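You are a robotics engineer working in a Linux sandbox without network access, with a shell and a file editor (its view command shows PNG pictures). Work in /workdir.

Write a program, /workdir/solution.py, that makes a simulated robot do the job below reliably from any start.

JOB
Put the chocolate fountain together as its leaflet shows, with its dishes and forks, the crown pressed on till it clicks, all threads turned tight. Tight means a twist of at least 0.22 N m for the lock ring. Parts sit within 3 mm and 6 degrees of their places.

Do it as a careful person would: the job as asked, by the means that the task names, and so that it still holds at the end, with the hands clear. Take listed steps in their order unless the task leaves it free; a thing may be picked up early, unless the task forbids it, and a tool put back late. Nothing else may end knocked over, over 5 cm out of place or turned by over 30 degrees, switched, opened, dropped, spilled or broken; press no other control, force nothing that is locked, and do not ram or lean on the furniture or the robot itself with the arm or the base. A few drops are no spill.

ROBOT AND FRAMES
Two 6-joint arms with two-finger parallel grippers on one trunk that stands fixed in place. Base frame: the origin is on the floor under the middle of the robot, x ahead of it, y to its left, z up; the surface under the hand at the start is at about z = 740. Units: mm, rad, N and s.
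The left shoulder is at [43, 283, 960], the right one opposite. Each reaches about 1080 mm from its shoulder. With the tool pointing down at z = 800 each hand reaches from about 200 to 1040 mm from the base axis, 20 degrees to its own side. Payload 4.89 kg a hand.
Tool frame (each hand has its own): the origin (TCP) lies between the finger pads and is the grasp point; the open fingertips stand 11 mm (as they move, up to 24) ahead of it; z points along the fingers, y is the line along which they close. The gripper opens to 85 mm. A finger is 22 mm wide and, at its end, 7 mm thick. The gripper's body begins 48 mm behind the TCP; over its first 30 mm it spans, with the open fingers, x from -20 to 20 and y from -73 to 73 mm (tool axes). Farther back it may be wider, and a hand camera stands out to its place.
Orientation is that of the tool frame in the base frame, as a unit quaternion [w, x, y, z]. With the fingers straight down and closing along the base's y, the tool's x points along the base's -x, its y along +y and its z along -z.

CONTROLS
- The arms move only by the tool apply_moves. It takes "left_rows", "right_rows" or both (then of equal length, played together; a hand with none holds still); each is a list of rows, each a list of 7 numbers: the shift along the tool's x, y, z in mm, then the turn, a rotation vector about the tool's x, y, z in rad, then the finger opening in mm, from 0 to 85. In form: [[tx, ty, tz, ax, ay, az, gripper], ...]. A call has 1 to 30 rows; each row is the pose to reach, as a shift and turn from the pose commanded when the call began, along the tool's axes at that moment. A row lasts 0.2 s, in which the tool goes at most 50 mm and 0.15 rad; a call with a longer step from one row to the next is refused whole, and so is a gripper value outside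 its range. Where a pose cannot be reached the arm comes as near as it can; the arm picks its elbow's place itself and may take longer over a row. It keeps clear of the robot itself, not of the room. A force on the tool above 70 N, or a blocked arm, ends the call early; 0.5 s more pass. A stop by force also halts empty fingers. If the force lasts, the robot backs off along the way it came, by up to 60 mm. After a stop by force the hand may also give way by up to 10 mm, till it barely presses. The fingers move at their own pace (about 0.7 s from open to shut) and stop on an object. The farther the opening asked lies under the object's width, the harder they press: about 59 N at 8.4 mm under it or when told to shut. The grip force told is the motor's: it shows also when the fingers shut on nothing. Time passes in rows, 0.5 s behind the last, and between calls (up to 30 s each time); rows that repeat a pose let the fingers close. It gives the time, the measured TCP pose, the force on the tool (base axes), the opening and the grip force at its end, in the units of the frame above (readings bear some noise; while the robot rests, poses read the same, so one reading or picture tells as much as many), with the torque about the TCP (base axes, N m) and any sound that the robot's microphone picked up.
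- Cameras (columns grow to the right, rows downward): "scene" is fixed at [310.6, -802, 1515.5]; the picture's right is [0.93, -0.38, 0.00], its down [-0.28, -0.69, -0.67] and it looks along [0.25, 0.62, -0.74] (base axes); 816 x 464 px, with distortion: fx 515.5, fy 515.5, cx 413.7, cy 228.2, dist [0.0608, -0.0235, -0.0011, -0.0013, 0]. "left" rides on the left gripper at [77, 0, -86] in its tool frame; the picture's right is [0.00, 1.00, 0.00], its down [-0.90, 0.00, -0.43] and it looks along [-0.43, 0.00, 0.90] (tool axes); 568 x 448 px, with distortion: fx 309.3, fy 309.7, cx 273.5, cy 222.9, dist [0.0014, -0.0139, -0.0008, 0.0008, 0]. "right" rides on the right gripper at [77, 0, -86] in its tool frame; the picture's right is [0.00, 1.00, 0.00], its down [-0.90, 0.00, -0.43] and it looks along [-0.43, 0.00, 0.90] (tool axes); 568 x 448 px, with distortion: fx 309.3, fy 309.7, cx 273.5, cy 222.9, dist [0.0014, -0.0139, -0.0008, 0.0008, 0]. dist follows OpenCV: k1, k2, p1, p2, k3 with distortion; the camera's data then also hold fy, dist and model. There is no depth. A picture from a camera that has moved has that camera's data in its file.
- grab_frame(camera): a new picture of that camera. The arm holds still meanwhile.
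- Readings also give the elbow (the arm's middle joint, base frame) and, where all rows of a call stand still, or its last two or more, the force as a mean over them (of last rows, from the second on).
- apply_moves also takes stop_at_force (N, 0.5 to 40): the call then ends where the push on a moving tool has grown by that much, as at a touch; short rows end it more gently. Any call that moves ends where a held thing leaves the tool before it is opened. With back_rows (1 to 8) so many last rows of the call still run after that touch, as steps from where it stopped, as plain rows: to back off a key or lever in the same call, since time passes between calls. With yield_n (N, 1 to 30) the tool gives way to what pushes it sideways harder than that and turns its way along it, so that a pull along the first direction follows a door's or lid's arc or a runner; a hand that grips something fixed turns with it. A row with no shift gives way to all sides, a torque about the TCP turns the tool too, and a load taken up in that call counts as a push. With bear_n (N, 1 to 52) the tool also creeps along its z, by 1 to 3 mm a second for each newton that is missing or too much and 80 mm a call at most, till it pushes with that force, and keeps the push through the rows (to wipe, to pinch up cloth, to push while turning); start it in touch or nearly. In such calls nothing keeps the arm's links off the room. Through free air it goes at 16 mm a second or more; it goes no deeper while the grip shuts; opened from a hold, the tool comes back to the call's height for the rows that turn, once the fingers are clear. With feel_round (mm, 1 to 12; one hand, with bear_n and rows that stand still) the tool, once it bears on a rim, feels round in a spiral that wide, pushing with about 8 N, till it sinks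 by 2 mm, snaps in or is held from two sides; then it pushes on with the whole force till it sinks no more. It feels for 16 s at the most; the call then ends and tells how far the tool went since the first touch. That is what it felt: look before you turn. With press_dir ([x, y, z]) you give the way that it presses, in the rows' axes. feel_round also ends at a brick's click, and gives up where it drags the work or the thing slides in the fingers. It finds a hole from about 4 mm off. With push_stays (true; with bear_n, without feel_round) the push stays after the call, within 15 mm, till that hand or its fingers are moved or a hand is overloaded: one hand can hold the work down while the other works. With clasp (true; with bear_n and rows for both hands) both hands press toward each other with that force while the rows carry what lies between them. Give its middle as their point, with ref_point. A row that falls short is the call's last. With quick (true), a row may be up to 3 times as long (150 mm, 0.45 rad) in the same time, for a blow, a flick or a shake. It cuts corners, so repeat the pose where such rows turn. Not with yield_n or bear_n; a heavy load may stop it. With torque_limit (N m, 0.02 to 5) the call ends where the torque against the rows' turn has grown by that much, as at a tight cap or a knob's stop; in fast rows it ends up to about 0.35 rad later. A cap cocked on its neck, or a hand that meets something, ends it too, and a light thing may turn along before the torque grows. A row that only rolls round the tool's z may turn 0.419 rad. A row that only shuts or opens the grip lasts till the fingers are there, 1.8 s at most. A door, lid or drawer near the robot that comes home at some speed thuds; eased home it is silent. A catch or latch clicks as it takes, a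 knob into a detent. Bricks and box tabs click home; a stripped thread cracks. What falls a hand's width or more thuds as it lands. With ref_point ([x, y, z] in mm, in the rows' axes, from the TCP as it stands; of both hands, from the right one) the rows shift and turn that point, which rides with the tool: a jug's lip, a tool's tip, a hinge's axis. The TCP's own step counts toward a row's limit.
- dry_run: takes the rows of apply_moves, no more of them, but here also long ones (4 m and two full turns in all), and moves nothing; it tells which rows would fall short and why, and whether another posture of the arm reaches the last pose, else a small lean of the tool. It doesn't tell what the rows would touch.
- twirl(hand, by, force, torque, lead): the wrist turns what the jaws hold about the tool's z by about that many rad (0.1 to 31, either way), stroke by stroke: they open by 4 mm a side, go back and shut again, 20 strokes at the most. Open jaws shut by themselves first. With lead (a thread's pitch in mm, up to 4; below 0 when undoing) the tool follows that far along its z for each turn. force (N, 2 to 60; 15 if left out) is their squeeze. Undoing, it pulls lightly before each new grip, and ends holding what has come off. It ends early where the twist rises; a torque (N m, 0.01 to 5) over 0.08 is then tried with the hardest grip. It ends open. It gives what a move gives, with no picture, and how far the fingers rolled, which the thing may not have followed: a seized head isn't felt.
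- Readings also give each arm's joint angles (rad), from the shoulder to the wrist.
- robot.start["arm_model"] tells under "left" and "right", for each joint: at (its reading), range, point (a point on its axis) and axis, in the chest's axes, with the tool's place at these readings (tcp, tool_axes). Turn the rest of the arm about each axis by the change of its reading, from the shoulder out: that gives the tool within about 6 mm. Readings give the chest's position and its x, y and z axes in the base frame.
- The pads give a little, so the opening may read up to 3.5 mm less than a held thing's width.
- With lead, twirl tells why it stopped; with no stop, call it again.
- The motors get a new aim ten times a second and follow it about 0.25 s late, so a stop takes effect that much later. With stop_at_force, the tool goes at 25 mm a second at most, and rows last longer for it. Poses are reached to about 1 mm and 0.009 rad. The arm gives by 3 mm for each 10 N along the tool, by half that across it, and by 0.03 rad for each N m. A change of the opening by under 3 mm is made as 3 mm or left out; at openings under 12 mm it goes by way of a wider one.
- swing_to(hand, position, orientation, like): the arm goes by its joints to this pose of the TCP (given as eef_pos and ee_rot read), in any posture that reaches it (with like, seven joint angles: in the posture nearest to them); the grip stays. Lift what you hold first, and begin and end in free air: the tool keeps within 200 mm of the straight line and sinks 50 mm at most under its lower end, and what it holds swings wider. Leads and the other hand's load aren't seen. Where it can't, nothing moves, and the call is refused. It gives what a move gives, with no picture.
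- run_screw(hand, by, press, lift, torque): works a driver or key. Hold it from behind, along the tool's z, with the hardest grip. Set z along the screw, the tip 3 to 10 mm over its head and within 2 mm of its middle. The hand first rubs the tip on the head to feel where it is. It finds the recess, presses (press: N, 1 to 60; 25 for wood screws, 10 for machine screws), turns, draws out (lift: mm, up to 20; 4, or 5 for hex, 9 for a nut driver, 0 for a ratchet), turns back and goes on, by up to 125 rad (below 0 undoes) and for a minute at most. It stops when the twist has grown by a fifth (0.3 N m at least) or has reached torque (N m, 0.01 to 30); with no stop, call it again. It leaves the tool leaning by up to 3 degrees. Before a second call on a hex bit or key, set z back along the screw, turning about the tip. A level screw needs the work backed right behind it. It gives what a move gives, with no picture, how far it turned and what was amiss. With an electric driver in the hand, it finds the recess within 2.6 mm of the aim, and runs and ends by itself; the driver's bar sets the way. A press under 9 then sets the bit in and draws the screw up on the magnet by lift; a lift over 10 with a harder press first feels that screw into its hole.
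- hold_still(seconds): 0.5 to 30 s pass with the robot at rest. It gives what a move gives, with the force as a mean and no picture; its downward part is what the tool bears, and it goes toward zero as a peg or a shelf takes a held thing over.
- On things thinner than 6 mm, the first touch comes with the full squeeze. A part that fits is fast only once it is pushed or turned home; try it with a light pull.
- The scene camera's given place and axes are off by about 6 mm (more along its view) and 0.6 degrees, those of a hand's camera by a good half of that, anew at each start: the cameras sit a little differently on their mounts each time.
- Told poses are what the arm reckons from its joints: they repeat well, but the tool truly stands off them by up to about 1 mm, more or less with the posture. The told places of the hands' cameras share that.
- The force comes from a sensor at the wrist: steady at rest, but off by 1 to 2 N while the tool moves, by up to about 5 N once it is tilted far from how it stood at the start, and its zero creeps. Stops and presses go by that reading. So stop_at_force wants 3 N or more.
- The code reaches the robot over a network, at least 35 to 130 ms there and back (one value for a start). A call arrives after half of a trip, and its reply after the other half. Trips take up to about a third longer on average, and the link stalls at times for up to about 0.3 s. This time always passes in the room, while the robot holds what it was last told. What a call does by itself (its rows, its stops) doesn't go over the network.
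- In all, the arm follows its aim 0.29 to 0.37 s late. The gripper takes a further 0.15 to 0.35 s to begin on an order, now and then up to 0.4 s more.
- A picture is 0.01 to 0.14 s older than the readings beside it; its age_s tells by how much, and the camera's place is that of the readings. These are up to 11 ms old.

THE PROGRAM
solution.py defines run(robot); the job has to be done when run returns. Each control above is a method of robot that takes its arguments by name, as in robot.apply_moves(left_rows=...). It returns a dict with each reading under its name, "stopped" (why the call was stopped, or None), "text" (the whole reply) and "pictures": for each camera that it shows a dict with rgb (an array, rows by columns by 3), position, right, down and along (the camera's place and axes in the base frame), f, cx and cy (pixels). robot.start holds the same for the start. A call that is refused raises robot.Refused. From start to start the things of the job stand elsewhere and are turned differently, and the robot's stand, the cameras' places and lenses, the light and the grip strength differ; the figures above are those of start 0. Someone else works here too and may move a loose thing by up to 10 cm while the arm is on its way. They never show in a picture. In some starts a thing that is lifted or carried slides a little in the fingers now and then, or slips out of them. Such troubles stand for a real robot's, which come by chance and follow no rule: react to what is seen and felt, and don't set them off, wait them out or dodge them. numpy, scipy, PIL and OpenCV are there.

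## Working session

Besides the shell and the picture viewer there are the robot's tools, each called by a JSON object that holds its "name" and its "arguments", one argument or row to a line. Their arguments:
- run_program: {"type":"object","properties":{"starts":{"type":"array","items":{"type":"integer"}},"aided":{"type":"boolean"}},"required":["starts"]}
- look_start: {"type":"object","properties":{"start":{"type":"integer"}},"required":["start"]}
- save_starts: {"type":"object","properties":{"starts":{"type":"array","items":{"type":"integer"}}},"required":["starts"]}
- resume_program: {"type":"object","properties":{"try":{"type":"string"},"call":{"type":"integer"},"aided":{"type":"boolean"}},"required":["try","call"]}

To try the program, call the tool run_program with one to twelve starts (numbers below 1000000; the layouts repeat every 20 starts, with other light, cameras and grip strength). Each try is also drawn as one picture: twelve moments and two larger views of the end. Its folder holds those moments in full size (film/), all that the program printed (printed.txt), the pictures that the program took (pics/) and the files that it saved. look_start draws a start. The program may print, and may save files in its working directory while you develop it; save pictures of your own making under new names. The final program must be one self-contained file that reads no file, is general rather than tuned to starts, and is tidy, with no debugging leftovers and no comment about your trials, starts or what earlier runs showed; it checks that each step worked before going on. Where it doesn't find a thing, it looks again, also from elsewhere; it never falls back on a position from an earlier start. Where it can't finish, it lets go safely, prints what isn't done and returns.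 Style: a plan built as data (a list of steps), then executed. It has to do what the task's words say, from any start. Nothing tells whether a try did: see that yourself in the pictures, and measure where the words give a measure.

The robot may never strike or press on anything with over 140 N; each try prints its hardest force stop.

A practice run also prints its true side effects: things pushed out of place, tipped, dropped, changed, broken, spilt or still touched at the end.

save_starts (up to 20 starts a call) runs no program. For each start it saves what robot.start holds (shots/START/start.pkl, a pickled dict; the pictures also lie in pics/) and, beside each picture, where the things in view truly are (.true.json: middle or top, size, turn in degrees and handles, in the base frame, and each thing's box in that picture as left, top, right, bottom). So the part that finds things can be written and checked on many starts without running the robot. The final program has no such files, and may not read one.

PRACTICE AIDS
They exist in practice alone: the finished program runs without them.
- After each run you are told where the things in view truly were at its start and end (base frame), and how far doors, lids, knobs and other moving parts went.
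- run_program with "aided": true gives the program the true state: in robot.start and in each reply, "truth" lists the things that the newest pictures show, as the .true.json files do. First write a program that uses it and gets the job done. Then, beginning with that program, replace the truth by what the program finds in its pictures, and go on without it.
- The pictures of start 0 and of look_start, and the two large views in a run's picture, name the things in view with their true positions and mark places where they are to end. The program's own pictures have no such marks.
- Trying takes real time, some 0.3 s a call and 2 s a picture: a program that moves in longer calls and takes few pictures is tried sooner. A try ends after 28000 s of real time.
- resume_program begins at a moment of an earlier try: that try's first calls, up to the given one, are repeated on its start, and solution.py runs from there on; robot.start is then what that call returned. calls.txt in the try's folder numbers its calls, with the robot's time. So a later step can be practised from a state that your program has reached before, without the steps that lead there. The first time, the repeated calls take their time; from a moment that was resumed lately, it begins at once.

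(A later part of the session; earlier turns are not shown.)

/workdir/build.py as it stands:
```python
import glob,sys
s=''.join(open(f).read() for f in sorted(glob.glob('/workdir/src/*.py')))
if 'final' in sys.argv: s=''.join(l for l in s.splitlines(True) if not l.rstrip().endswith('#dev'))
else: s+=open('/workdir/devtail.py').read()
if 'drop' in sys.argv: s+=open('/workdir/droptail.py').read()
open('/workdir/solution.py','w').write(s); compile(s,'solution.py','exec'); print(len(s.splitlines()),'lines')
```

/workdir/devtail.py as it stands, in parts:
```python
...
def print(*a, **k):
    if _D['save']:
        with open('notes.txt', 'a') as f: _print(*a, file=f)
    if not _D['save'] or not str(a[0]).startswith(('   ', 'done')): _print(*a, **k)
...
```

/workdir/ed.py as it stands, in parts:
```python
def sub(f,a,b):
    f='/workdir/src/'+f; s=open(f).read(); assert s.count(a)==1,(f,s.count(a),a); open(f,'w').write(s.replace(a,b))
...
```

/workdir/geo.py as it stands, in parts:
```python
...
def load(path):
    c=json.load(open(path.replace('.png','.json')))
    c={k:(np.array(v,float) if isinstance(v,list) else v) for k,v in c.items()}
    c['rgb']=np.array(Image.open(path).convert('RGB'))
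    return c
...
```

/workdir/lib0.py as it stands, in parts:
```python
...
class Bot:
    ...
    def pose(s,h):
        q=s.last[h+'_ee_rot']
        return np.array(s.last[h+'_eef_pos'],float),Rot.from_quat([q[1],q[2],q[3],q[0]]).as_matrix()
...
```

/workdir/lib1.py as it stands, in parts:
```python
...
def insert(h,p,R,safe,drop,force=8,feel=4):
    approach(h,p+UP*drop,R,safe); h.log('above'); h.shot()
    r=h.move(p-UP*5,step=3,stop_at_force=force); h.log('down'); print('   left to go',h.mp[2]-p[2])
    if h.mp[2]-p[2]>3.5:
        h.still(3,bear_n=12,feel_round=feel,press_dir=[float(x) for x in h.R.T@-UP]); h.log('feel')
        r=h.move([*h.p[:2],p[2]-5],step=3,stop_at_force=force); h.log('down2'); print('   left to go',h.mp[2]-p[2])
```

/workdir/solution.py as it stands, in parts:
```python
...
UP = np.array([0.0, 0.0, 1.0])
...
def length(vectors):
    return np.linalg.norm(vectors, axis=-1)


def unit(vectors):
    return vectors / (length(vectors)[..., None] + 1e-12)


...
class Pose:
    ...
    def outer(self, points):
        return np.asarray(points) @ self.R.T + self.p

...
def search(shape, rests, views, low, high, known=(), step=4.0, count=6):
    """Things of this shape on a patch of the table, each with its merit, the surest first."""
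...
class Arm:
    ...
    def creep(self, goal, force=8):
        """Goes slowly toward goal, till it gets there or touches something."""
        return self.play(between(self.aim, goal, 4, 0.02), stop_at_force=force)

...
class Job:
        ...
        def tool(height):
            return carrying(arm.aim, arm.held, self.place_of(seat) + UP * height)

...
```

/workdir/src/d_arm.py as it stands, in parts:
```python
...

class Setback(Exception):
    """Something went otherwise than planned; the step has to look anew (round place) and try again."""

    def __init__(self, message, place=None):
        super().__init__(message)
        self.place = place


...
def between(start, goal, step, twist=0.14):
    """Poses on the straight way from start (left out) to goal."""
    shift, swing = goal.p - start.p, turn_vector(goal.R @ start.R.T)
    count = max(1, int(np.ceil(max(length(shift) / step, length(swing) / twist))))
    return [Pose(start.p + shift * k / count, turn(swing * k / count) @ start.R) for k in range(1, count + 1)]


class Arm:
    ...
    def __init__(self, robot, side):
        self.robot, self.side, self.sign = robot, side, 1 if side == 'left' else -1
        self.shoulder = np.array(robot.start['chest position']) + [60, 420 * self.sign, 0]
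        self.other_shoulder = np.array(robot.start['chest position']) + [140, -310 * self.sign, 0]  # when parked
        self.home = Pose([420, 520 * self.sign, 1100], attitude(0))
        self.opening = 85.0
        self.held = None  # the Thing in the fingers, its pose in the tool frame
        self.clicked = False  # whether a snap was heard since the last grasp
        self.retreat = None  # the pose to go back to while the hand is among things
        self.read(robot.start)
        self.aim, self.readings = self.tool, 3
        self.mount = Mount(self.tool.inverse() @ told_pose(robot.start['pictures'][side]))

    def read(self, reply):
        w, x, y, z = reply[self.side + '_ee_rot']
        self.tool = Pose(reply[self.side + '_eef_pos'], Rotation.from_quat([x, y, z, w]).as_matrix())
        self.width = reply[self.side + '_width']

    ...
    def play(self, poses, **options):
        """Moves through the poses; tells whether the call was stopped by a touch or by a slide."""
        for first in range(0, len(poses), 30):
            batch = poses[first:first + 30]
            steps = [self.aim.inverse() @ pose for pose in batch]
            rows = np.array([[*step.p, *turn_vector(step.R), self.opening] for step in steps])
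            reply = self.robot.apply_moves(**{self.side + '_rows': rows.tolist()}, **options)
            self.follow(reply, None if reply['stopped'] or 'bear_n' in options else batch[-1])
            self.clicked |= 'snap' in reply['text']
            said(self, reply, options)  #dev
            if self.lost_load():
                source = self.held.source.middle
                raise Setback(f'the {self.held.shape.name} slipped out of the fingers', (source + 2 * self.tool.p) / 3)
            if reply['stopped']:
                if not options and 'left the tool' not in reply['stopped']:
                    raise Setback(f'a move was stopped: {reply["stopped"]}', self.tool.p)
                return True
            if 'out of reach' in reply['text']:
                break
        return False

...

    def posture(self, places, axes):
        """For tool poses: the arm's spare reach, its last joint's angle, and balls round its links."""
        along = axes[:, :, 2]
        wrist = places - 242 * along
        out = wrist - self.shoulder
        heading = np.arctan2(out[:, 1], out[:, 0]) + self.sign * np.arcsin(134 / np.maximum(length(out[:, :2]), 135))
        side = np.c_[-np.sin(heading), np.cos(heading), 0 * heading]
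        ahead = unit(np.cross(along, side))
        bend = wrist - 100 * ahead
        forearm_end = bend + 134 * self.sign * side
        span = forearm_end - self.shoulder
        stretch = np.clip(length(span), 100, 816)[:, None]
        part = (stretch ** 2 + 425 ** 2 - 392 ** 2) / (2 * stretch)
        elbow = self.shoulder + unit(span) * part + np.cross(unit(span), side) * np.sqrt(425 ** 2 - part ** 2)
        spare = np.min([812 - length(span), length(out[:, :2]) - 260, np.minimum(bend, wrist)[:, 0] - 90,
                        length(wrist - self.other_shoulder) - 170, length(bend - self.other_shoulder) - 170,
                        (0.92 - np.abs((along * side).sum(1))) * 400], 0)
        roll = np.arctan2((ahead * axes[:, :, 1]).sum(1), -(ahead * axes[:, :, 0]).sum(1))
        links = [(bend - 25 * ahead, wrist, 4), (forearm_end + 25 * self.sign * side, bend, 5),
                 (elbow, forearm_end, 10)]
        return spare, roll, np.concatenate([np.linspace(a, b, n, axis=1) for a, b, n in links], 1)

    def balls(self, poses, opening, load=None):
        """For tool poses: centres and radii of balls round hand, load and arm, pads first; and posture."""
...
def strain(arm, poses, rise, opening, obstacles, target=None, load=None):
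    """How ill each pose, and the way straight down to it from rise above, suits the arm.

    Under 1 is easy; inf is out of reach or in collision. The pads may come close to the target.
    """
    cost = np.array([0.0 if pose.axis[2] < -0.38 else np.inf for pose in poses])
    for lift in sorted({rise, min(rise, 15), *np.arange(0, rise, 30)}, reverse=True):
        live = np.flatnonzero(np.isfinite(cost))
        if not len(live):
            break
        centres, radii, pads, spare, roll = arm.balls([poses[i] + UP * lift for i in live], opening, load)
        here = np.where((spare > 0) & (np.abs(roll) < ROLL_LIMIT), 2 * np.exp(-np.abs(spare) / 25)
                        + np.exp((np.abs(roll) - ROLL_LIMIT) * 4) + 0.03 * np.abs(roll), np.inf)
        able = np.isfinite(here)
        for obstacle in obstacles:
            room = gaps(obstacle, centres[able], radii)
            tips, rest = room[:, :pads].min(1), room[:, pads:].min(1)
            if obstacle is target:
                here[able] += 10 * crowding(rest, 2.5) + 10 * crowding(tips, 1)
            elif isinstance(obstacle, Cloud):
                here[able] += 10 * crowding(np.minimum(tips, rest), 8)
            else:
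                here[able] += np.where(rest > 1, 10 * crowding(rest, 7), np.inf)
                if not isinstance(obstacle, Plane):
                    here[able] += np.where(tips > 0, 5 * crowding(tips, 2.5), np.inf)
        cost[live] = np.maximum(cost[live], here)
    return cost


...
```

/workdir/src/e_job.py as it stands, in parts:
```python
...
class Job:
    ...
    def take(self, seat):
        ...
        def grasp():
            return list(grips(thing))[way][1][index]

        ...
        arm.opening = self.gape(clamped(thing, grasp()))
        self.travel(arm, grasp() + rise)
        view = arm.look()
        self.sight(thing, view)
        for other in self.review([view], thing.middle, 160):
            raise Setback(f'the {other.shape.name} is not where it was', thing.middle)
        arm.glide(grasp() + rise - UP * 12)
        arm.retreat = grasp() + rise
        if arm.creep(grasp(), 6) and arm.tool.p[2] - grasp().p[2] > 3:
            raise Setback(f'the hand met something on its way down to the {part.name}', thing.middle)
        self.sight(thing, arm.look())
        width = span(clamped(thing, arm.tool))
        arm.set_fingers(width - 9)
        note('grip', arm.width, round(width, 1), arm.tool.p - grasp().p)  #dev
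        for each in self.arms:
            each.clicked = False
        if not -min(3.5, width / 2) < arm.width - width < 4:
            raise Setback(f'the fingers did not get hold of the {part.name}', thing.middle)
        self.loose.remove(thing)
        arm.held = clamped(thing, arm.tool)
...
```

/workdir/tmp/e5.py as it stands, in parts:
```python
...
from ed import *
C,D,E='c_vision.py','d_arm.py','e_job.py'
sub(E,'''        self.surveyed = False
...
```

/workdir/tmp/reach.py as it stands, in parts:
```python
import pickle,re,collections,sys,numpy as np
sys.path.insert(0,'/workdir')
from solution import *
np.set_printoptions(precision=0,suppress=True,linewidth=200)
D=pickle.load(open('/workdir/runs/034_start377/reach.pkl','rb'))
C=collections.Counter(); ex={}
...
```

```bash
cd /workdir; cat > tmp/reach2.py <<'E'
import pickle,re,collections,sys,numpy as np
sys.path.insert(0,'/workdir')
from solution import *
import matplotlib
np.set_printoptions(precision=0,suppress=True,linewidth=200)
D=pickle.load(open('/workdir/runs/034_start377/reach.pkl','rb'))
sh=np.array([60,-420,960.]);sign=-1
def geo(p,R):
    along=R[:,2]; wrist=p-242*along; out=wrist-sh
    h=np.arctan2(out[1],out[0])+sign*np.arcsin(134/max(length(out[:2]),135)); side=np.array([-np.sin(h),np.cos(h),0])
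    ahead=unit(np.cross(along,side)); bend=wrist-100*ahead; fe=bend+134*sign*side
    return wrist,bend,fe,side,along
rows=[]
for p,R,n,sp,t in D:
    m=re.search(r'short: row ([\d, ]+) \(row \d+: ([^;]*);',t)
    why='ok'
    if m:
        last=str(n) in m.group(1).replace(',',' ').split()
        why=m.group(2)[:28]+('' if last else ' (way)')
    rows.append((why,sp,p,R,*geo(p,R),t))
pickle.dump(rows,open('/workdir/tmp/reach_rows.pkl','wb'))
for lo,hi in((-35,0),(0,15),(15,40),(40,1e3)):
    print(lo,hi,collections.Counter(r[0] for r in rows if lo<=r[1]<hi))
for r in sorted(rows,key=lambda r:r[0]):
    if r[0]!='ok' and r[1]>0 and 'way' not in r[0]:
        print(r[0][-14:],round(r[1]),'p',r[2],'w',r[4],'b',r[5],'fe',r[6],'span',round(length(r[6]-sh)),'bax',round(length((r[5]-sh)[:2])),re.search(r'short by [^;]*',r[-1]).group(0)[9:])
E
sed -i '/matplotlib/d' tmp/reach2.py; python3 tmp/reach2.py | cut -c1-230
```

```text
-35 0 Counter({'ok': 192, 'the arm would meet the robot': 67, 'the arm would meet the other': 30, 'joint 3 at its end (1 is at ': 19, 'joint 6 at its end (1 is at ': 6})
0 15 Counter({'ok': 206, 'the arm would meet the robot': 26, 'the arm would meet the other': 7, 'joint 6 at its end (1 is at ': 4})
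15 40 Counter({'ok': 396, 'the arm would meet the robot': 25, 'the arm would meet the other': 17, 'joint 6 at its end (1 is at ': 12})
40 1000.0 Counter({'ok': 1455, 'joint 6 at its end (1 is at ': 17, 'the arm would meet the other': 13, 'the arm would meet the robot': 8})
 end (1 is at  79 p [ 303. -644.  768.] w [ 313. -645. 1009.] b [ 270. -555. 1012.] fe [ 149. -611. 1012.] span 217 bax 250 33.0 mm and 0.209 rad
 end (1 is at  37 p [ 304.  172. 1099.] w [ 164.  161. 1296.] b [ 127.   74. 1264.] fe [ 250.   21. 1264.] span 569 bax 499 34.0 mm and 0.192 rad
 end (1 is at  41 p [ 445. -678.  856.] w [ 246. -657.  993.] b [ 228. -567.  952.] fe [  97. -595.  952.] span 179 bax 223 21.0 mm and 0.157 rad
 end (1 is at  58 p [344. 166. 770.] w [ 307.  163. 1009.] b [249.  82. 999.] fe [359.   5. 999.] span 521 bax 536 40.0 mm and 0.227 rad
 end (1 is at  30 p [ 310.  285. 1050.] w [ 149.  240. 1225.] b [ 120.  157. 1177.] fe [ 246.  113. 1177.] span 605 bax 580 26.0 mm and 0.122 rad
 end (1 is at  9 p [ 406. -630. 1110.] w [ 258. -603. 1300.] b [ 230. -513. 1265.] fe [ 102. -553. 1265.] span 335 bax 194 3.0 mm and 0.035 rad
 end (1 is at  49 p [ 430.  369. 1133.] w [ 277.  346. 1319.] b [ 238.  264. 1277.] fe [ 359.  206. 1277.] span 763 bax 707 44.0 mm and 0.192 rad
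 end (1 is at  101 p [ 500. -586. 1123.] w [ 382. -585. 1334.] b [ 320. -514. 1298.] fe [ 219. -602. 1298.] span 416 bax 277 60.0 mm and 0.628 rad
 end (1 is at  138 p [ 414.  252. 1082.] w [ 315.  237. 1303.] b [ 264.  156. 1274.] fe [ 377.   85. 1274.] span 674 bax 611 16.0 mm and 0.087 rad
 end (1 is at  140 p [470. 152. 825.] w [ 396.  148. 1056.] b [ 330.   76. 1033.] fe [ 429.  -14. 1033.] span 553 bax 565 6.0 mm and 0.035 rad
 end (1 is at  37 p [419. 182. 915.] w [ 238.  169. 1075.] b [ 197.   95. 1022.] fe [ 314.   29. 1022.] span 520 bax 533 24.0 mm and 0.157 rad
 end (1 is at  31 p [386. 379. 859.] w [ 410.  384. 1099.] b [ 357.  300. 1106.] fe [ 470.  228. 1106.] span 781 bax 779 46.0 mm and 0.209 rad
 end (1 is at  64 p [529. 273. 764.] w [390. 263. 962.] b [337. 190. 920.] fe [445. 111. 920.] span 657 bax 669 25.0 mm and 0.14 rad
 end (1 is at  165 p [ 320.  179. 1026.] w [ 312.  178. 1268.] b [ 255.   96. 1266.] fe [ 365.   19. 1266.] span 616 bax 551 24.0 mm and 0.14 rad
 end (1 is at  28 p [ 405. -629.  894.] w [ 258. -629. 1086.] b [ 232. -534. 1066.] fe [ 103. -571. 1066.] span 189 bax 206 22.0 mm and 0.192 rad
 end (1 is at  27 p [403. 316. 930.] w [ 279.  310. 1137.] b [ 236.  224. 1109.] fe [ 355.  164. 1109.] span 671 bax 668 46.0 mm and 0.227 rad
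 end (1 is at  50 p [ 418. -642. 1121.] w [ 299. -617. 1330.] b [ 259. -532. 1297.] fe [ 137. -588. 1297.] span 384 bax 228 75.0 mm and 0.611 rad
 end (1 is at  2 p [281. 323. 971.] w [ 116.  264. 1138.] b [  92.  182. 1086.] fe [ 221.  145. 1086.] span 601 bax 603 29.0 mm and 0.122 rad
 end (1 is at  31 p [399. 351. 872.] w [ 333.  331. 1104.] b [ 285.  246. 1083.] fe [ 401.  180. 1083.] span 701 bax 703 34.0 mm and 0.14 rad
 end (1 is at  128 p [ 390. -678.  914.] w [ 356. -671. 1154.] b [ 307. -584. 1144.] fe [ 190. -650. 1144.] span 322 bax 296 21.0 mm and 0.14 rad
 end (1 is at  77 p [295. 302. 998.] w [ 366.  304. 1229.] b [ 313.  221. 1247.] fe [ 426.  149. 1247.] span 735 bax 689 57.0 mm and 0.279 rad
 end (1 is at  80 p [286. 256. 958.] w [ 218.  248. 1190.] b [ 177.  158. 1175.] fe [ 299.  103. 1175.] span 614 bax 590 61.0 mm and 0.314 rad
 end (1 is at  18 p [ 333. -595.  785.] w [ 277. -594. 1021.] b [ 239. -502. 1011.] fe [ 115. -553. 1011.] span 153 bax 196 33.0 mm and 0.244 rad
 end (1 is at  65 p [ 327.  250. 1136.] w [ 346.  251. 1377.] b [ 291.  168. 1382.] fe [ 402.   93. 1382.] span 747 bax 631 56.0 mm and 0.279 rad
 end (1 is at  37 p [ 361. -558.  985.] w [ 325. -552. 1225.] b [ 266. -472. 1214.] fe [ 159. -552. 1214.] span 303 bax 213 6.0 mm and 0.052 rad
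 end (1 is at  40 p [333. 333. 994.] w [ 190.  287. 1184.] b [ 158.  203. 1140.] fe [ 283.  155. 1140.] span 642 bax 631 20.0 mm and 0.087 rad
 end (1 is at  15 p [ 285. -648. 1081.] w [ 232. -635. 1317.] b [ 215. -536. 1307.] fe [  83. -559. 1307.] span 375 bax 194 32.0 mm and 0.209 rad
 end (1 is at  11 p [392. 367. 980.] w [ 415.  369. 1221.] b [ 360.  286. 1227.] fe [ 472.  213. 1227.] span 801 bax 767 66.0 mm and 0.297 rad
 end (1 is at  96 p [309. 116. 910.] w [ 239.  103. 1141.] b [ 186.   20. 1120.] fe [ 299.  -52. 1120.] span 467 bax 458 21.0 mm and 0.122 rad
 end (1 is at  87 p [ 455.  310. 1126.] w [ 264.  307. 1274.] b [ 226.  229. 1224.] fe [ 347.  170. 1224.] span 707 bax 670 54.0 mm and 0.279 rad
 end (1 is at  73 p [ 342. -611. 1149.] w [ 333. -611. 1391.] b [ 281. -526. 1389.] fe [ 167. -595. 1389.] span 475 bax 245 29.0 mm and 0.227 rad
 end (1 is at  22 p [ 303. -602. 1018.] w [ 281. -596. 1259.] b [ 241. -504. 1253.] fe [ 118. -557. 1253.] span 328 bax 200 14.0 mm and 0.105 rad
 end (1 is at  18 p [ 282. -568. 1131.] w [ 294. -571. 1373.] b [ 246. -483. 1376.] fe [ 128. -547. 1376.] span 440 bax 197 8.0 mm and 0.052 rad
meet the other 60 p [283. 370. 941.] w [ 279.  378. 1183.] b [ 238.  287. 1185.] fe [ 359.  232. 1185.] span 752 bax 729 38.0 mm and 0.105 rad
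meet the other 22 p [ 345.  271. 1147.] w [ 137.  251. 1270.] b [ 112.  172. 1215.] fe [ 239.  131. 1215.] span 633 bax 594 91.0 mm and 0.157 rad
meet the other 69 p [306. 197. 963.] w [ 200.  227. 1179.] b [ 159.  136. 1171.] fe [ 282.   82. 1171.] span 588 bax 565 13.0 mm and 0.017 rad
meet the other 16 p [ 295.  168. 1026.] w [ 153.  324. 1145.] b [ 131.  253. 1212.] fe [ 259.  213. 1212.] span 709 bax 676 24.0 mm and 0.122 rad
meet the other 26 p [ 310.  185. 1087.] w [ 146.  270. 1244.] b [ 116.  177. 1263.] fe [ 243.  135. 1263.] span 658 bax 599 56.0 mm and 0.105 rad
meet the other 27 p [ 372.  166. 1077.] w [ 171.  219. 1201.] b [ 135.  128. 1180.] fe [ 259.   78. 1180.] span 580 bax 553 12.0 mm and 0.07 rad
meet the other 19 p [ 344.  228. 1086.] w [ 139.  266. 1208.] b [ 109.  173. 1187.] fe [ 237.  132. 1187.] span 622 bax 595 50.0 mm and 0.314 rad
meet the other 77 p [ 310.  140. 1104.] w [ 203.  257. 1288.] b [ 167.  171. 1322.] fe [ 290.  118. 1322.] span 688 bax 600 5.0 mm and 0.017 rad
meet the other 31 p [284. 343. 880.] w [ 288.  327. 1122.] b [ 243.  238. 1116.] fe [ 363.  177. 1116.] span 688 bax 683 45.0 mm and 0.122 rad
meet the other 52 p [ 336.  283. 1136.] w [ 174.  297. 1315.] b [ 142.  205. 1292.] fe [ 268.  160. 1292.] span 700 bax 631 44.0 mm and 0.052 rad
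meet the other 53 p [ 297.  319. 1019.] w [ 167.  153. 1139.] b [ 147.  107. 1052.] fe [ 269.   53. 1052.] span 525 bax 534 13.0 mm and 0.035 rad
meet the other 19 p [ 303.  263. 1055.] w [ 138.  286. 1230.] b [ 109.  192. 1215.] fe [ 237.  152. 1215.] span 651 bax 614 55.0 mm and 0.07 rad
meet the other 5 p [ 357.  187. 1010.] w [ 194.  325. 1125.] b [ 165.  245. 1178.] fe [ 290.  198. 1178.] span 695 bax 673 3.0 mm and 0.017 rad
meet the other 0 p [303. 366. 959.] w [ 134.  410. 1127.] b [ 110.  313. 1128.] fe [ 239.  280. 1128.] span 742 bax 735 8.0 mm and 0.017 rad
meet the other 27 p [ 335.  113. 1091.] w [ 151.  205. 1220.] b [ 117.  113. 1236.] fe [ 242.   66. 1236.] span 588 bax 536 12.0 mm and 0.035 rad
meet the other 30 p [284. 231. 966.] w [ 151.  289. 1160.] b [ 120.  194. 1167.] fe [ 247.  152. 1167.] span 637 bax 617 35.0 mm and 0.175 rad
meet the other 55 p [294. 334. 974.] w [ 178.  367. 1184.] b [ 146.  272. 1182.] fe [ 274.  230. 1182.] span 719 bax 697 39.0 mm and 0.175 rad
meet the other 12 p [ 322.  146. 1090.] w [ 134.  203. 1232.] b [ 102.  109. 1227.] fe [ 228.   65. 1227.] span 578 bax 530 29.0 mm and 0.052 rad
meet the other 32 p [ 286.  162. 1143.] w [ 158.  202. 1345.] b [ 122.  108. 1340.] fe [ 247.   60. 1340.] span 640 bax 532 29.0 mm and 0.157 rad
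meet the other 15 p [ 297.  303. 1055.] w [ 131.  331. 1230.] b [ 105.  235. 1219.] fe [ 234.  199. 1219.] span 693 bax 657 67.0 mm and 0.332 rad
meet the other 44 p [ 349.  254. 1015.] w [ 183.  341. 1168.] b [ 150.  248. 1185.] fe [ 277.  204. 1185.] span 698 bax 674 23.0 mm and 0.035 rad
meet the other 42 p [314. 266. 840.] w [ 308.  268. 1082.] b [ 258.  182. 1081.] fe [ 373.  114. 1081.] span 631 bax 633 12.0 mm and 0.0 rad
meet the other 31 p [338. 183. 969.] w [ 162.  208. 1132.] b [ 126.  118. 1108.] fe [ 251.   69. 1108.] span 546 bax 542 20.0 mm and 0.122 rad
meet the other 28 p [ 321.  192. 1073.] w [ 152.  228. 1242.] b [ 118.  135. 1228.] fe [ 244.   89. 1228.] span 604 bax 558 26.0 mm and 0.14 rad
meet the other 10 p [ 345.  230. 1005.] w [ 158.  304. 1139.] b [ 127.  210. 1148.] fe [ 254.  168. 1148.] span 647 bax 633 64.0 mm and 0.122 rad
meet the other 27 p [ 313.  344. 1045.] w [ 143.  407. 1205.] b [ 117.  311. 1215.] fe [ 246.  276. 1215.] span 765 bax 733 88.0 mm and 0.122 rad
meet the other 33 p [290. 364. 943.] w [ 237.  240. 1144.] b [ 200.  166. 1089.] fe [ 320.  106. 1089.] span 601 bax 602 41.0 mm and 0.07 rad
meet the other 40 p [ 362.  171. 1127.] w [ 201.  304. 1250.] b [ 168.  221. 1296.] fe [ 293.  172. 1296.] span 720 bax 650 15.0 mm and 0.07 rad
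meet the other 64 p [327. 269. 943.] w [ 243.  290. 1169.] b [ 200.  199. 1162.] fe [ 322.  143. 1162.] span 653 bax 635 24.0 mm and 0.017 rad
meet the other 5 p [ 437.  358. 1092.] w [ 344.  372. 1315.] b [ 296.  285. 1300.] fe [ 414.  220. 1300.] span 807 bax 744 7.0 mm and 0.0 rad
meet the other 20 p [ 329.   79. 1117.] w [ 149.  143. 1265.] b [ 110.   51. 1258.] fe [ 234.   -1. 1258.] span 543 bax 473 13.0 mm and 0.035 rad
meet the other 50 p [300. 294. 978.] w [ 171.  354. 1174.] b [ 141.  259. 1182.] fe [ 268.  217. 1182.] span 706 bax 684 35.0 mm and 0.157 rad
meet the other 17 p [282. 361. 898.] w [ 213.  434. 1118.] b [ 181.  342. 1140.] fe [ 308.  298. 1140.] span 781 bax 772 68.0 mm and 0.209 rad
meet the other 42 p [331. 291. 917.] w [ 243.  268. 1142.] b [ 201.  181. 1117.] fe [ 322.  123. 1117.] span 623 bax 617 13.0 mm and 0.017 rad
meet the other 38 p [291. 366. 879.] w [275. 156. 997.] b [245. 110. 913.] fe [358.  37. 913.] span 548 bax 562 28.0 mm and 0.07 rad
meet the other 54 p [ 363.  343. 1069.] w [ 174.  354. 1219.] b [ 144.  263. 1188.] fe [ 271.  221. 1188.] span 713 bax 688 44.0 mm and 0.227 rad
meet the other 12 p [ 334.  368. 1020.] w [ 156.  332. 1180.] b [ 130.  248. 1131.] fe [ 258.  208. 1131.] span 680 bax 672 65.0 mm and 0.07 rad
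meet the robot 72 p [ 448. -146.  762.] w [ 234. -137.  875.] b [ 189. -169.  791.] fe [ 265. -279.  791.] span 300 bax 282 31.0 mm and 0.122 rad
meet the robot 29 p [ 446.  248. 1056.] w [ 241.  293. 1177.] b [ 202.  208. 1143.] fe [ 324.  152. 1143.] span 656 bax 644 19.0 mm and 0.035 rad
meet the robot 32 p [569. 313. 789.] w [372. 375. 914.] b [324. 294. 879.] fe [440. 226. 879.] span 754 bax 761 9.0 mm and 0.017 rad
meet the robot 4 p [ 386. -460.  768.] w [ 259. -592.  927.] b [ 231. -509.  974.] fe [ 104. -552.  974.] span 140 bax 193 8.0 mm and 0.07 rad
meet the robot 15 p [ 298. -456.  787.] w [ 323. -339.  998.] b [ 225. -318.  997.] fe [ 197. -449.  997.] span 145 bax 194 6.0 mm and 0.035 rad
meet the robot 11 p [ 400. -447.  766.] w [ 312. -518.  980.] b [ 249. -440.  980.] fe [ 145. -525.  980.] span 136 bax 190 29.0 mm and 0.087 rad
meet the robot 0 p [ 498. -348.  791.] w [ 318. -454.  914.] b [ 251. -401.  862.] fe [ 168. -506.  862.] span 169 bax 192 18.0 mm and 0.105 rad
meet the robot 13 p [389.  50. 878.] w [176. 106. 980.] b [135.  25. 938.] fe [255. -36. 938.] span 431 bax 451 22.0 mm and 0.07 rad
meet the robot 2 p [ 489. -306.  787.] w [ 321. -438.  900.] b [ 249. -388.  851.] fe [ 173. -498.  851.] span 175 bax 192 24.0 mm and 0.14 rad
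meet the robot 50 p [370. -17. 811.] w [ 206. -146.  934.] b [ 165. -176.  847.] fe [ 245. -284.  847.] span 255 bax 265 13.0 mm and 0.035 rad
meet the robot 11 p [ 383. -517.  800.] w [ 327. -467. 1030.] b [ 254. -407. 1000.] fe [ 168. -510. 1000.] span 146 bax 194 7.0 mm and 0.017 rad
meet the robot 20 p [ 495. -120. 1106.] w [ 331.   15. 1222.] b [ 260.  -51. 1199.] fe [ 351. -149. 1199.] span 464 bax 420 13.0 mm and 0.087 rad
meet the robot 26 p [ 402. -543.  986.] w [ 407. -335. 1109.] b [ 310. -321. 1089.] fe [ 291. -454. 1089.] span 267 bax 269 6.0 mm and 0.035 rad
meet the robot 18 p [ 282. -385.  875.] w [ 285. -583. 1014.] b [ 259. -527. 1094.] fe [ 138. -585. 1094.] span 226 bax 226 14.0 mm and 0.087 rad
meet the robot 31 p [ 512. -325.  912.] w [ 366. -162. 1016.] b [ 292. -190.  956.] fe [ 339. -316.  956.] span 298 bax 326 10.0 mm and 0.279 rad
meet the robot 18 p [ 312. -135.  787.] w [ 274. -243. 1001.] b [ 179. -261.  975.] fe [ 204. -393.  975.] span 147 bax 198 6.0 mm and 0.035 rad
meet the robot 15 p [ 372. -116.  781.] w [ 314. -316.  904.] b [ 218. -305.  878.] fe [ 202. -438.  878.] span 165 bax 196 8.0 mm and 0.052 rad
meet the robot 24 p [518.  -8. 874.] w [330.  93. 988.] b [269.  24. 949.] fe [370. -65. 949.] span 472 bax 490 20.0 mm and 0.192 rad
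meet the robot 27 p [ 327. -448.  760.] w [ 303. -269.  921.] b [ 204. -276.  914.] fe [ 213. -409.  914.] span 160 bax 204 8.0 mm and 0.035 rad
meet the robot 26 p [ 388. -545.  950.] w [ 405. -338. 1075.] b [ 307. -323. 1063.] fe [ 286. -455. 1063.] span 251 bax 265 6.0 mm and 0.035 rad
meet the robot 28 p [381. -62. 774.] w [ 233. -190.  917.] b [ 178. -216.  837.] fe [ 236. -337.  837.] span 230 bax 236 16.0 mm and 0.052 rad
meet the robot 6 p [ 522.  192. 1140.] w [ 327.  293. 1241.] b [ 276.  207. 1228.] fe [ 392.  139. 1228.] span 703 bax 664 17.0 mm and 0.105 rad
meet the robot 40 p [ 479.   12. 1126.] w [ 267.   64. 1232.] b [ 220.    4. 1168.] fe [ 326.  -79. 1168.] span 480 bax 453 35.0 mm and 0.349 rad
meet the robot 21 p [ 484. -240.  765.] w [ 340. -395.  883.] b [ 261. -361.  832.] fe [ 208. -484.  832.] span 206 bax 210 5.0 mm and 0.052 rad
meet the robot 20 p [ 408. -515.  773.] w [ 323. -517.  999.] b [ 259. -444.  976.] fe [ 158. -532.  976.] span 150 bax 200 3.0 mm and 0.035 rad
meet the robot 5 p [ 415. -432.  758.] w [ 305. -520.  955.] b [ 244. -440.  956.] fe [ 138. -522.  956.] span 128 bax 186 14.0 mm and 0.122 rad
meet the robot 19 p [572. 237. 856.] w [373. 317. 967.] b [322. 238. 934.] fe [435. 165. 934.] span 696 bax 708 33.0 mm and 0.175 rad
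meet the robot 14 p [ 381. -460.  814.] w [ 288. -268.  928.] b [ 205. -274.  872.] fe [ 216. -408.  872.] span 180 bax 206 7.0 mm and 0.035 rad
meet the robot 28 p [ 291. -667.  801.] w [ 337. -498.  967.] b [ 272. -436.  922.] fe [ 180. -534.  922.] span 170 bax 213 71.0 mm and 0.297 rad
meet the robot 17 p [ 467.  378. 1059.] w [ 255.  402. 1173.] b [ 221.  320. 1128.] fe [ 345.  269. 1128.] span 764 bax 757 19.0 mm and 0.035 rad
meet the robot 108 p [281. 213. 769.] w [232.   9. 891.] b [198. -33. 807.] fe [ 303. -117.  807.] span 418 bax 411 57.0 mm and 0.157 rad
meet the robot 15 p [ 371. -272.  785.] w [ 304. -293. 1016.] b [ 208. -290.  989.] fe [ 204. -424.  989.] span 147 bax 197 6.0 mm and 0.017 rad
meet the robot 13 p [ 333. -301. 1077.] w [ 179. -155. 1193.] b [ 103. -215. 1168.] fe [ 186. -321. 1168.] span 262 bax 209 11.0 mm and 0.07 rad
meet the robot 8 p [ 432. -486.  812.] w [ 324. -469. 1028.] b [ 254. -410.  988.] fe [ 167. -511.  988.] span 143 bax 194 12.0 mm and 0.017 rad
meet the robot 1 p [ 316. -511.  778.] w [ 305. -510. 1020.] b [ 242. -432. 1017.] fe [ 138. -516. 1017.] span 136 bax 182 19.0 mm and 0.0 rad
meet the robot 9 p [ 350. -630.  817.] w [ 312. -513. 1026.] b [ 256. -446.  978.] fe [ 153. -532.  978.] span 147 bax 198 37.0 mm and 0.122 rad
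meet the robot 30 p [ 348. -672. 1010.] w [ 408. -470. 1129.] b [ 329. -424. 1089.] fe [ 261. -539. 1089.] span 267 bax 269 23.0 mm and 0.087 rad
meet the robot 10 p [ 332. -528.  773.] w [ 329. -443. 1000.] b [ 249. -388.  978.] fe [ 172. -498.  978.] span 138 bax 191 12.0 mm and 0.052 rad
meet the robot 98 p [293. 115. 790.] w [232. -80. 921.] b [ 188. -120.  841.] fe [ 279. -219.  841.] span 320 bax 326 17.0 mm and 0.052 rad
meet the robot 23 p [ 358.   76. 1120.] w [ 155.  133. 1239.] b [ 117.   44. 1215.] fe [ 239.  -10. 1215.] span 515 bax 467 13.0 mm and 0.087 rad
meet the robot 60 p [ 440. -122.  758.] w [255. -42. 892.] b [ 192. -103.  843.] fe [ 286. -198.  843.] span 338 bax 344 6.0 mm and 0.017 rad
meet the robot 19 p [ 292. -654.  914.] w [ 362. -449. 1023.] b [ 284. -401.  983.] fe [ 214. -515.  983.] span 182 bax 225 8.0 mm and 0.035 rad
meet the robot 4 p [ 306. -405.  771.] w [ 214. -206.  873.] b [ 123. -246.  869.] fe [ 177. -369.  869.] span 156 bax 185 24.0 mm and 0.122 rad
meet the robot 18 p [ 407. -400. 1059.] w [ 298. -211. 1163.] b [ 212. -236. 1118.] fe [ 249. -365. 1118.] span 253 bax 239 14.0 mm and 0.209 rad
meet the robot 41 p [ 317. -676.  796.] w [ 354. -484.  940.] b [ 288. -432.  886.] fe [ 204. -536.  886.] span 199 bax 228 36.0 mm and 0.157 rad
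meet the robot 6 p [553. 108. 936.] w [ 380.  243. 1038.] b [ 321.  162. 1044.] fe [ 429.   83. 1044.] span 630 bax 638 46.0 mm and 0.157 rad
meet the robot 17 p [289. -95. 763.] w [ 294. -271.  928.] b [ 194. -277.  924.] fe [ 202. -411.  924.] span 147 bax 196 35.0 mm and 0.175 rad
meet the robot 14 p [ 390. -528.  759.] w [ 296. -560.  979.] b [ 246. -474.  971.] fe [ 130. -541.  971.] span 140 bax 193 33.0 mm and 0.052 rad
meet the robot 81 p [355. 184. 831.] w [196.  36. 939.] b [171.  -2. 850.] fe [284. -75. 850.] span 426 bax 432 13.0 mm and 0.035 rad
meet the robot 25 p [ 427. -216. 1084.] w [ 284.  -64. 1207.] b [ 207. -127. 1195.] fe [ 292. -231. 1195.] span 380 bax 328 4.0 mm and 0.035 rad
meet the robot 27 p [565. 275. 826.] w [353. 321. 932.] b [310. 250. 877.] fe [424. 181. 877.] span 707 bax 715 57.0 mm and 0.332 rad
meet the robot 14 p [294.  79. 763.] w [135. -41. 900.] b [104. -91. 820.] fe [ 218. -161.  820.] span 334 bax 332 45.0 mm and 0.087 rad
meet the robot 10 p [ 427. -162.  893.] w [ 260.  -23. 1000.] b [191. -94. 984.] fe [ 287. -187.  984.] span 326 bax 351 16.0 mm and 0.105 rad
meet the robot 12 p [350.  75. 934.] w [ 136.   92. 1045.] b [102.  15. 992.] fe [225. -39. 992.] span 417 bax 437 34.0 mm and 0.279 rad
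meet the robot 3 p [ 297. -445.  794.] w [ 299. -310.  995.] b [ 199. -300.  989.] fe [ 186. -433.  989.] span 129 bax 184 12.0 mm and 0.052 rad
meet the robot 10 p [ 381. -590.  839.] w [ 230. -630. 1023.] b [ 214. -532. 1032.] fe [  82. -553. 1032.] span 153 bax 190 26.0 mm and 0.052 rad
meet the robot 62 p [379. 126. 766.] w [192.  88. 915.] b [154.  22. 850.] fe [271. -44. 850.] span 445 bax 452 11.0 mm and 0.017 rad
meet the robot 11 p [ 612.  324. 1042.] w [ 409.  397. 1152.] b [ 360.  318. 1115.] fe [ 474.  248. 1115.] span 801 bax 797 33.0 mm and 0.157 rad
meet the robot 0 p [ 303. -445.  776.] w [ 302. -325.  986.] b [ 204. -308.  976.] fe [ 182. -440.  976.] span 125 bax 182 59.0 mm and 0.297 rad
```

```bash
cd /workdir; cat > tmp/reach3.py <<'E'
import pickle,sys,itertools,numpy as np
sys.path.insert(0,'/workdir')
from solution import *
rows=[r for r in pickle.load(open('/workdir/tmp/reach_rows.pkl','rb')) if 'joint 6' not in r[0] and 'other' not in r[0]]
sh=np.array([60,-420,960.])
bad=np.array([r[0]!='ok' for r in rows]); sp=np.array([r[1] for r in rows])
P,W,B,F=(np.array([r[k] for r in rows]) for k in (2,4,5,6)); S=np.array([r[7] for r in rows]); A=np.array([r[8] for r in rows])
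span=length(F-sh); live=sp>0
print('live',live.sum(),'bad',(bad&live).sum())
for lo,hi in zip(range(110,300,15),range(125,315,15)):
    m=live&(span>=lo)&(span<hi); print('span',lo,m.sum(),(bad&m).sum())
live&=span>185
print('left',(bad&live).sum())
res=[]
for x,y,z,r in itertools.product((100,120,140,160),(100,150,200,250),(800,850,900,950),(60,80,100)):
    d=length(np.maximum(np.c_[B[:,0]-x,np.abs(B[:,1])-y,B[:,2]-z],0))-r
    m=live&(d<0); res.append(((bad&m).sum()*5-(~bad&m).sum(),(bad&m).sum(),(~bad&m).sum(),x,y,z,r))
print(sorted(res)[-4:])
# hand against own forearm: camera / hand distance to forearm end
for r,s in zip(rows,span):
    pass
R=np.array([r[3] for r in rows]); cam=P+R@np.array([82,0,-97.])
el=[]
for f in F:
    v=f-sh; st=np.clip(length(v),100,816); el.append(v)
tilt=(A*S).sum(1)
for lo in np.arange(-1,1,0.1):
    m=live&(tilt>=lo)&(tilt<lo+.1); print('tilt %.1f'%lo,m.sum(),(bad&m).sum())
E
python3 tmp/reach3.py
```

```text
live 2116 bad 59
span 110 1 1
span 125 7 7
span 140 19 9
span 155 50 5
span 170 37 3
span 185 55 1
span 200 67 1
span 215 75 2
span 230 86 0
span 245 80 3
span 260 64 3
span 275 94 0
span 290 84 2
left 34
[(np.int64(42), np.int64(9), np.int64(3), 140, 200, 800, 80), (np.int64(43), np.int64(9), np.int64(2), 160, 150, 800, 80), (np.int64(45), np.int64(9), np.int64(0), 160, 200, 800, 60), (np.int64(45), np.int64(9), np.int64(0), 160, 250, 800, 60)]
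tilt -1.0 4 2
tilt -0.9 109 20
tilt -0.8 174 2
tilt -0.7 103 0
tilt -0.6 125 2
tilt -0.5 105 0
tilt -0.4 104 1
tilt -0.3 129 1
tilt -0.2 115 0
tilt -0.1 189 0
tilt -0.0 170 1
tilt 0.1 118 0
tilt 0.2 121 1
tilt 0.3 99 2
tilt 0.4 79 1
tilt 0.5 70 0
tilt 0.6 42 0
tilt 0.7 87 0
tilt 0.8 56 1
tilt 0.9 3 0
```

```bash
cd /workdir; python3 - <<'E'
from ed import *
between('d_arm.py','        spare = np.min([812','        roll = np.arctan2','''        spare = np.min([812 - length(span), length(span) - 170, length(out[:, :2]) - 260,
                        np.minimum(bend, wrist)[:, 0] - 90, length(np.maximum(np.abs(bend) - TRUNK, 0)) - 60,
                        length(wrist - self.other_shoulder) - 170, length(bend - self.other_shoulder) - 170,
                        (0.92 - np.abs((along * side).sum(1))) * 400], 0)
''')
sub('d_arm.py','wrist = places - 242 * along','wrist = places + axes @ WRIST')
sub('d_arm.py','''class Setback(Exception):''','''WRIST = np.array([0, 0, -242.0])  # in the tool frame
TRUNK = np.array([160, 200, 800])  # its upper front corner


class Setback(Exception):''')
sub('d_arm.py','''        self.read(robot.start)
''','''        self.missed = []  # where the wrist would have been in poses that it fell short of
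        self.read(robot.start)
''')
sub('d_arm.py','''            if 'out of reach' in reply['text']:
                break
''','''            if 'out of reach' in reply['text'] and length(self.tool.outer(WRIST) - poses[-1].outer(WRIST)) > 4:
                self.missed.append(poses[-1].outer(WRIST))
                break
''')
sub('d_arm.py','''    def posture(self''','''    def misgiving(self, poses):
        """A cost for each tool pose that needs the wrist near to where it has failed to get."""
        wrists = np.array([pose.outer(WRIST) for pose in poses])
        return sum(3 * np.exp(-(length(wrists - place) / 40) ** 2) for place in self.missed)

    def posture(self''')
sub('d_arm.py','''        centres, radii, pads, spare, roll = arm.balls([poses[i] + UP * lift for i in live], opening, load)
''','''        raised = [poses[i] + UP * lift for i in live]
        centres, radii, pads, spare, roll = arm.balls(raised, opening, load)
''')
sub('d_arm.py','cost[live] = np.maximum(cost[live], here)','cost[live] = np.maximum(cost[live], here + arm.misgiving(raised))')
E
python3 build.py final; awk 'length>120' solution.py; sed -n '/def play/,/def lost_load/p' solution.py
# test build: reach model WITHOUT the new elbow term, so that only the learning from a miss is exercised
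python3 build.py; sed -i 's/length(span) - 170, length(out/length(out/' solution.py; grep -n "812 - length" solution.py
```

```text
1837 lines
    def play(self, poses, **options):
        """Moves through the poses; tells whether the call was stopped by a touch or by a slide."""
        for first in range(0, len(poses), 30):
            batch = poses[first:first + 30]
            steps = [self.aim.inverse() @ pose for pose in batch]
            rows = np.array([[*step.p, *turn_vector(step.R), self.opening] for step in steps])
            reply = self.robot.apply_moves(**{self.side + '_rows': rows.tolist()}, **options)
            self.follow(reply, None if reply['stopped'] or 'bear_n' in options else batch[-1])
            self.clicked |= 'snap' in reply['text']
            if self.lost_load():
                source = self.held.source.middle
                raise Setback(f'the {self.held.shape.name} slipped out of the fingers', (source + 2 * self.tool.p) / 3)
            if reply['stopped']:
                if not options and 'left the tool' not in reply['stopped']:
                    raise Setback(f'a move was stopped: {reply["stopped"]}', self.tool.p)
                return True
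            if 'out of reach' in reply['text'] and length(self.tool.outer(WRIST) - poses[-1].outer(WRIST)) > 4:
                self.missed.append(poses[-1].outer(WRIST))
                break
        return False

    def lost_load(self):
1900 lines
980:        spare = np.min([812 - length(span), length(out[:, :2]) - 260,
```

{"name": "run_program", "arguments": {
  "starts": [377,357],
  "aided": true
}}

```text
start 377: the program ran to its end; ended at 710 s after 278 calls; force stops 0; side effects: none; picture: runs/035_start377/film.png
truly, at the start (base frame, mm): fountain base middle [457.0, 12.0, 794.0], turned -96.0 degrees; dip dish middle [610.0, -479.0, 757.0], turned 155.0 degrees; dip dish middle [435.0, -376.0, 757.0], turned -105.0 degrees; steel basin middle [603.0, 278.0, 756.0], turned -101.0 degrees; plastic auger middle [655.0, 86.0, 797.0], turned -70.0 degrees; steel tower middle [716.0, -51.0, 806.0], turned 177.0 degrees; large tier middle [848.0, 262.0, 757.0], turned -17.0 degrees; medium tier middle [738.0, -182.0, 756.0], turned -91.0 degrees; small tier middle [690.0, -293.0, 755.0], turned -98.0 degrees; dipping fork middle [391.0, -209.0, 746.0], turned 160.0 degrees; dipping fork middle [462.0, -221.0, 746.0], turned 178.0 degrees; dipping fork middle [498.0, -222.0, 746.0], turned -179.0 degrees; dipping fork middle [577.0, -254.0, 746.0], turned 168.0 degrees; lock ring middle [823.0, -377.0, 747.0], turned 42.0 degrees; fountain crown middle [766.0, -463.0, 752.0], turned -102.0 degrees; candle cup middle [478.0, 383.0, 753.0], turned 0.0 degrees
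truly, at the end (base frame, mm): fountain base middle [457.0, 12.0, 794.0], turned -97.0 degrees; dip dish middle [399.0, 102.0, 773.0], turned 143.0 degrees; dip dish middle [380.0, -62.0, 773.0], turned -60.0 degrees; steel basin middle [456.0, 11.0, 818.0], turned -101.0 degrees; plastic auger middle [457.0, 12.0, 891.0], turned -70.0 degrees; steel tower middle [457.0, 11.0, 885.0], turned -167.0 degrees; large tier middle [457.0, 12.0, 858.0], turned -16.0 degrees; medium tier middle [456.0, 11.0, 889.0], turned -76.0 degrees; small tier middle [457.0, 11.0, 918.0], turned -99.0 degrees; dipping fork middle [483.0, -86.0, 834.0], turned 24.0 degrees; dipping fork middle [524.0, -92.0, 834.0], turned 14.0 degrees; dipping fork middle [548.0, 96.0, 834.0], turned -58.0 degrees; lock ring middle [457.0, 12.0, 812.0], turned 117.0 degrees; fountain crown middle [457.0, 11.0, 953.0], turned -90.0 degrees
  the arm fell short of its goal
  the fork has to be set down and taken anew

start 357: the program ran to its end; ended at 704 s after 286 calls; force stops 0; side effects: none; picture: runs/035_start357/film.png
truly, at the start (base frame, mm): fountain base middle [457.0, 12.0, 794.0], turned -96.0 degrees; dip dish middle [610.0, -479.0, 757.0], turned 155.0 degrees; dip dish middle [435.0, -376.0, 757.0], turned -105.0 degrees; steel basin middle [603.0, 278.0, 756.0], turned -101.0 degrees; plastic auger middle [655.0, 86.0, 797.0], turned -70.0 degrees; steel tower middle [716.0, -51.0, 806.0], turned 177.0 degrees; large tier middle [848.0, 262.0, 757.0], turned -17.0 degrees; medium tier middle [738.0, -182.0, 756.0], turned -91.0 degrees; small tier middle [690.0, -293.0, 755.0], turned -98.0 degrees; dipping fork middle [391.0, -209.0, 746.0], turned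 160.0 degrees; dipping fork middle [462.0, -221.0, 746.0], turned 178.0 degrees; dipping fork middle [498.0, -222.0, 746.0], turned -179.0 degrees; dipping fork middle [577.0, -254.0, 746.0], turned 168.0 degrees; lock ring middle [823.0, -377.0, 747.0], turned 42.0 degrees; fountain crown middle [766.0, -463.0, 752.0], turned -102.0 degrees; short red candle middle [546.0, 416.0, 771.0], turned -90.0 degrees
truly, at the end (base frame, mm): fountain base middle [457.0, 11.0, 794.0], turned -96.0 degrees; dip dish middle [398.0, 101.0, 773.0], turned 155.0 degrees; dip dish middle [380.0, -64.0, 773.0], turned -60.0 degrees; steel basin middle [456.0, 11.0, 818.0], turned -97.0 degrees; plastic auger middle [456.0, 12.0, 891.0], turned -70.0 degrees; steel tower middle [456.0, 11.0, 885.0], turned 178.0 degrees; large tier middle [456.0, 12.0, 858.0], turned -17.0 degrees; medium tier middle [456.0, 11.0, 889.0], turned -76.0 degrees; small tier middle [456.0, 12.0, 918.0], turned -99.0 degrees; dipping fork middle [484.0, -86.0, 834.0], turned 24.0 degrees; dipping fork middle [526.0, -91.0, 834.0], turned 15.0 degrees; dipping fork middle [546.0, 97.0, 834.0], turned -58.0 degrees; fountain crown middle [456.0, 11.0, 953.0], turned -99.0 degrees
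  the fingers did not get hold of the fork
  the fork has to be set down and taken anew
```

```bash
cd /workdir; for s in 377 357; do echo == $s; sed -n '/done: crown pressed/,$p' runs/035_start$s/notes.txt | grep -E "choice|grip|put down|^  the|reach|done|down|way" | cut -c1-260; done
```

```text
== 377
done: crown pressed till it clicks
    choice 0.44 right [ 576.1 -254.2  746.3] [-1.8 -0.8  0. ]
    grip 12.5 12.6 [-0.  -0.2  0.1]
    down [ 0.2 -0.7 -0.8]
    down [ 0.2 -0.7 -0.8]
    down [ 0.2 -0.7 -0.8]
    down [ 0.2 -0.7 -0.8]
    down [ 0.2 -0.7 -0.8]
    down [ 0.2 -0.7 -0.8]
done: fork 1 into its holder
    choice 1.46 right [ 462.2 -220.6  746.3] [-1.6 -0.6 -0. ]
    grip 12.5 12.6 [-0.6  0.1 -0.7]
    down [ 0.7 -0.5 -0.7]
    down [ 0.7 -0.5 -0.7]
    down [ 0.7 -0.5 -0.7]
    down [ 0.7 -0.5 -0.7]
    down [ 0.7 -0.5 -0.7]
    down [ 0.7 -0.5 -0.7]
done: fork 2 into its holder
    choice 0.35 right [ 497.5 -221.6  746.3] [-1.6 -0.8 -0. ]
    grip 12.5 12.6 [-0.5  0.3 -0.1]
    down [ 0.1  0.5 -1. ]
    down [ 0.1  0.5 -1. ]
    down [ 0.1  0.5 -1. ]
    down [ 0.1  0.5 -1. ]
    down [ 0.1  0.5 -1. ]
    down [ 0.1  0.5 -1. ]
done: fork 3 into its holder
    choice 2.31 right [ 390.5 -209.2  746.3] [-2.  -0.6  0. ]
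  the arm fell short of its goal
    choice 7
    choice 1.77 right [ 390.5 -209.2  746.3] [-2. -0.  0.]
    grip 12.5 12.6 [ 0.  -0.3 -0.1]
  the fork has to be set down and taken anew
    put down 0.05 [ 595.4 -287.9  765.4] [-1.4  0.   0. ] 1.57
    choice 0.36 right [ 589.3 -250.2  746.3] [-1.4 -0.8  0. ]
    grip 12.5 12.6 [-0.5  0.2  0.4]
    down [ 1.1  0.8 -0.7]
    down [ 1.1  0.8 -0.7]
    down [ 1.1  0.8 -0.7]
    down [ 1.1  0.8 -0.7]
    down [ 1.1  0.8 -0.7]
    down [ 1.1  0.8 -0.7]
done: fork 4 into its holder
done: all looked over
done: hands clear
== 357
done: crown pressed till it clicks
    choice 0.44 right [ 575.6 -253.7  746.3] [-1.8 -0.8 -0. ]
    grip 12.2 12.6 [ 0.5  0.2 -0.4]
    down [ 0.5 -0.1 -0.1]
    down [ 0.5 -0.1 -0.1]
    down [ 0.5 -0.1 -0.1]
    down [ 0.5 -0.1 -0.1]
    down [ 0.5 -0.1 -0.1]
    down [ 0.5 -0.1 -0.1]
done: fork 1 into its holder
    choice 1.41 right [ 460.9 -220.9  746.3] [-1.6 -0.6  0. ]
    grip 12.2 12.6 [0.1 0.2 0.6]
    down [ 0.6 -0.5  0.3]
    down [ 0.6 -0.5  0.3]
    down [ 0.6 -0.5  0.3]
    down [ 0.6 -0.5  0.3]
    down [ 0.6 -0.5  0.3]
    down [ 0.6 -0.5  0.3]
done: fork 2 into its holder
    choice 0.35 right [ 497.6 -221.3  746.3] [-1.6 -0.8 -0. ]
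    grip 12.2 12.6 [ 0.1 -0.   0.1]
    down [ 1.2  0.8 -0. ]
    down [ 1.2  0.8 -0. ]
    down [ 1.2  0.8 -0. ]
    down [ 1.2  0.8 -0. ]
    down [ 1.2  0.8 -0. ]
    down [ 1.2  0.8 -0. ]
done: fork 3 into its holder
    choice 2.17 right [ 390.6 -209.1  746.3] [-1.9 -0.6 -0. ]
    grip 3.1 12.4 [ 1.3  2.  42.4]
  the fingers did not get hold of the fork
    choice 7
    choice 1.76 right [ 390.9 -209.6  746.3] [-1.9 -0.   0. ]
    grip 12.2 12.6 [0.3 1.1 0.2]
  the fork has to be set down and taken anew
    put down 0.05 [ 595.3 -286.5  765.7] [-1.4  0.   0. ] 1.57
    choice 0.36 right [ 590.2 -250.1  746.3] [-1.4 -0.8 -0. ]
    grip 12.2 12.6 [-0.7 -0.2  0. ]
    down [ 0.6 -0.3 -0. ]
    down [ 0.6 -0.3 -0. ]
    down [ 0.6 -0.3 -0. ]
    down [ 0.6 -0.3 -0. ]
    down [ 0.6 -0.3 -0. ]
    down [ 0.6 -0.3 -0. ]
done: fork 4 into its holder
done: all looked over
done: hands clear
```

```bash
cd /workdir; python3 - <<'E'
from ed import *
sub('e_job.py','''        if arm.creep(grasp(), 6) and arm.tool.p[2] - grasp().p[2] > 3:
            raise Setback(f'the hand met something on its way down to the {part.name}', thing.middle)
''','''        arm.creep(grasp(), 6)
        if arm.tool.p[2] - grasp().p[2] > 3:
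            raise Setback(f'the hand did not get down to the {part.name}', thing.middle)
''')
E
python3 build.py final; grep -n "812 - length" solution.py; awk 'length>120' solution.py; cp solution.py tmp/solution_final_036.py
```

```text
1838 lines
976:        spare = np.min([812 - length(span), length(span) - 170, length(out[:, :2]) - 260,
```

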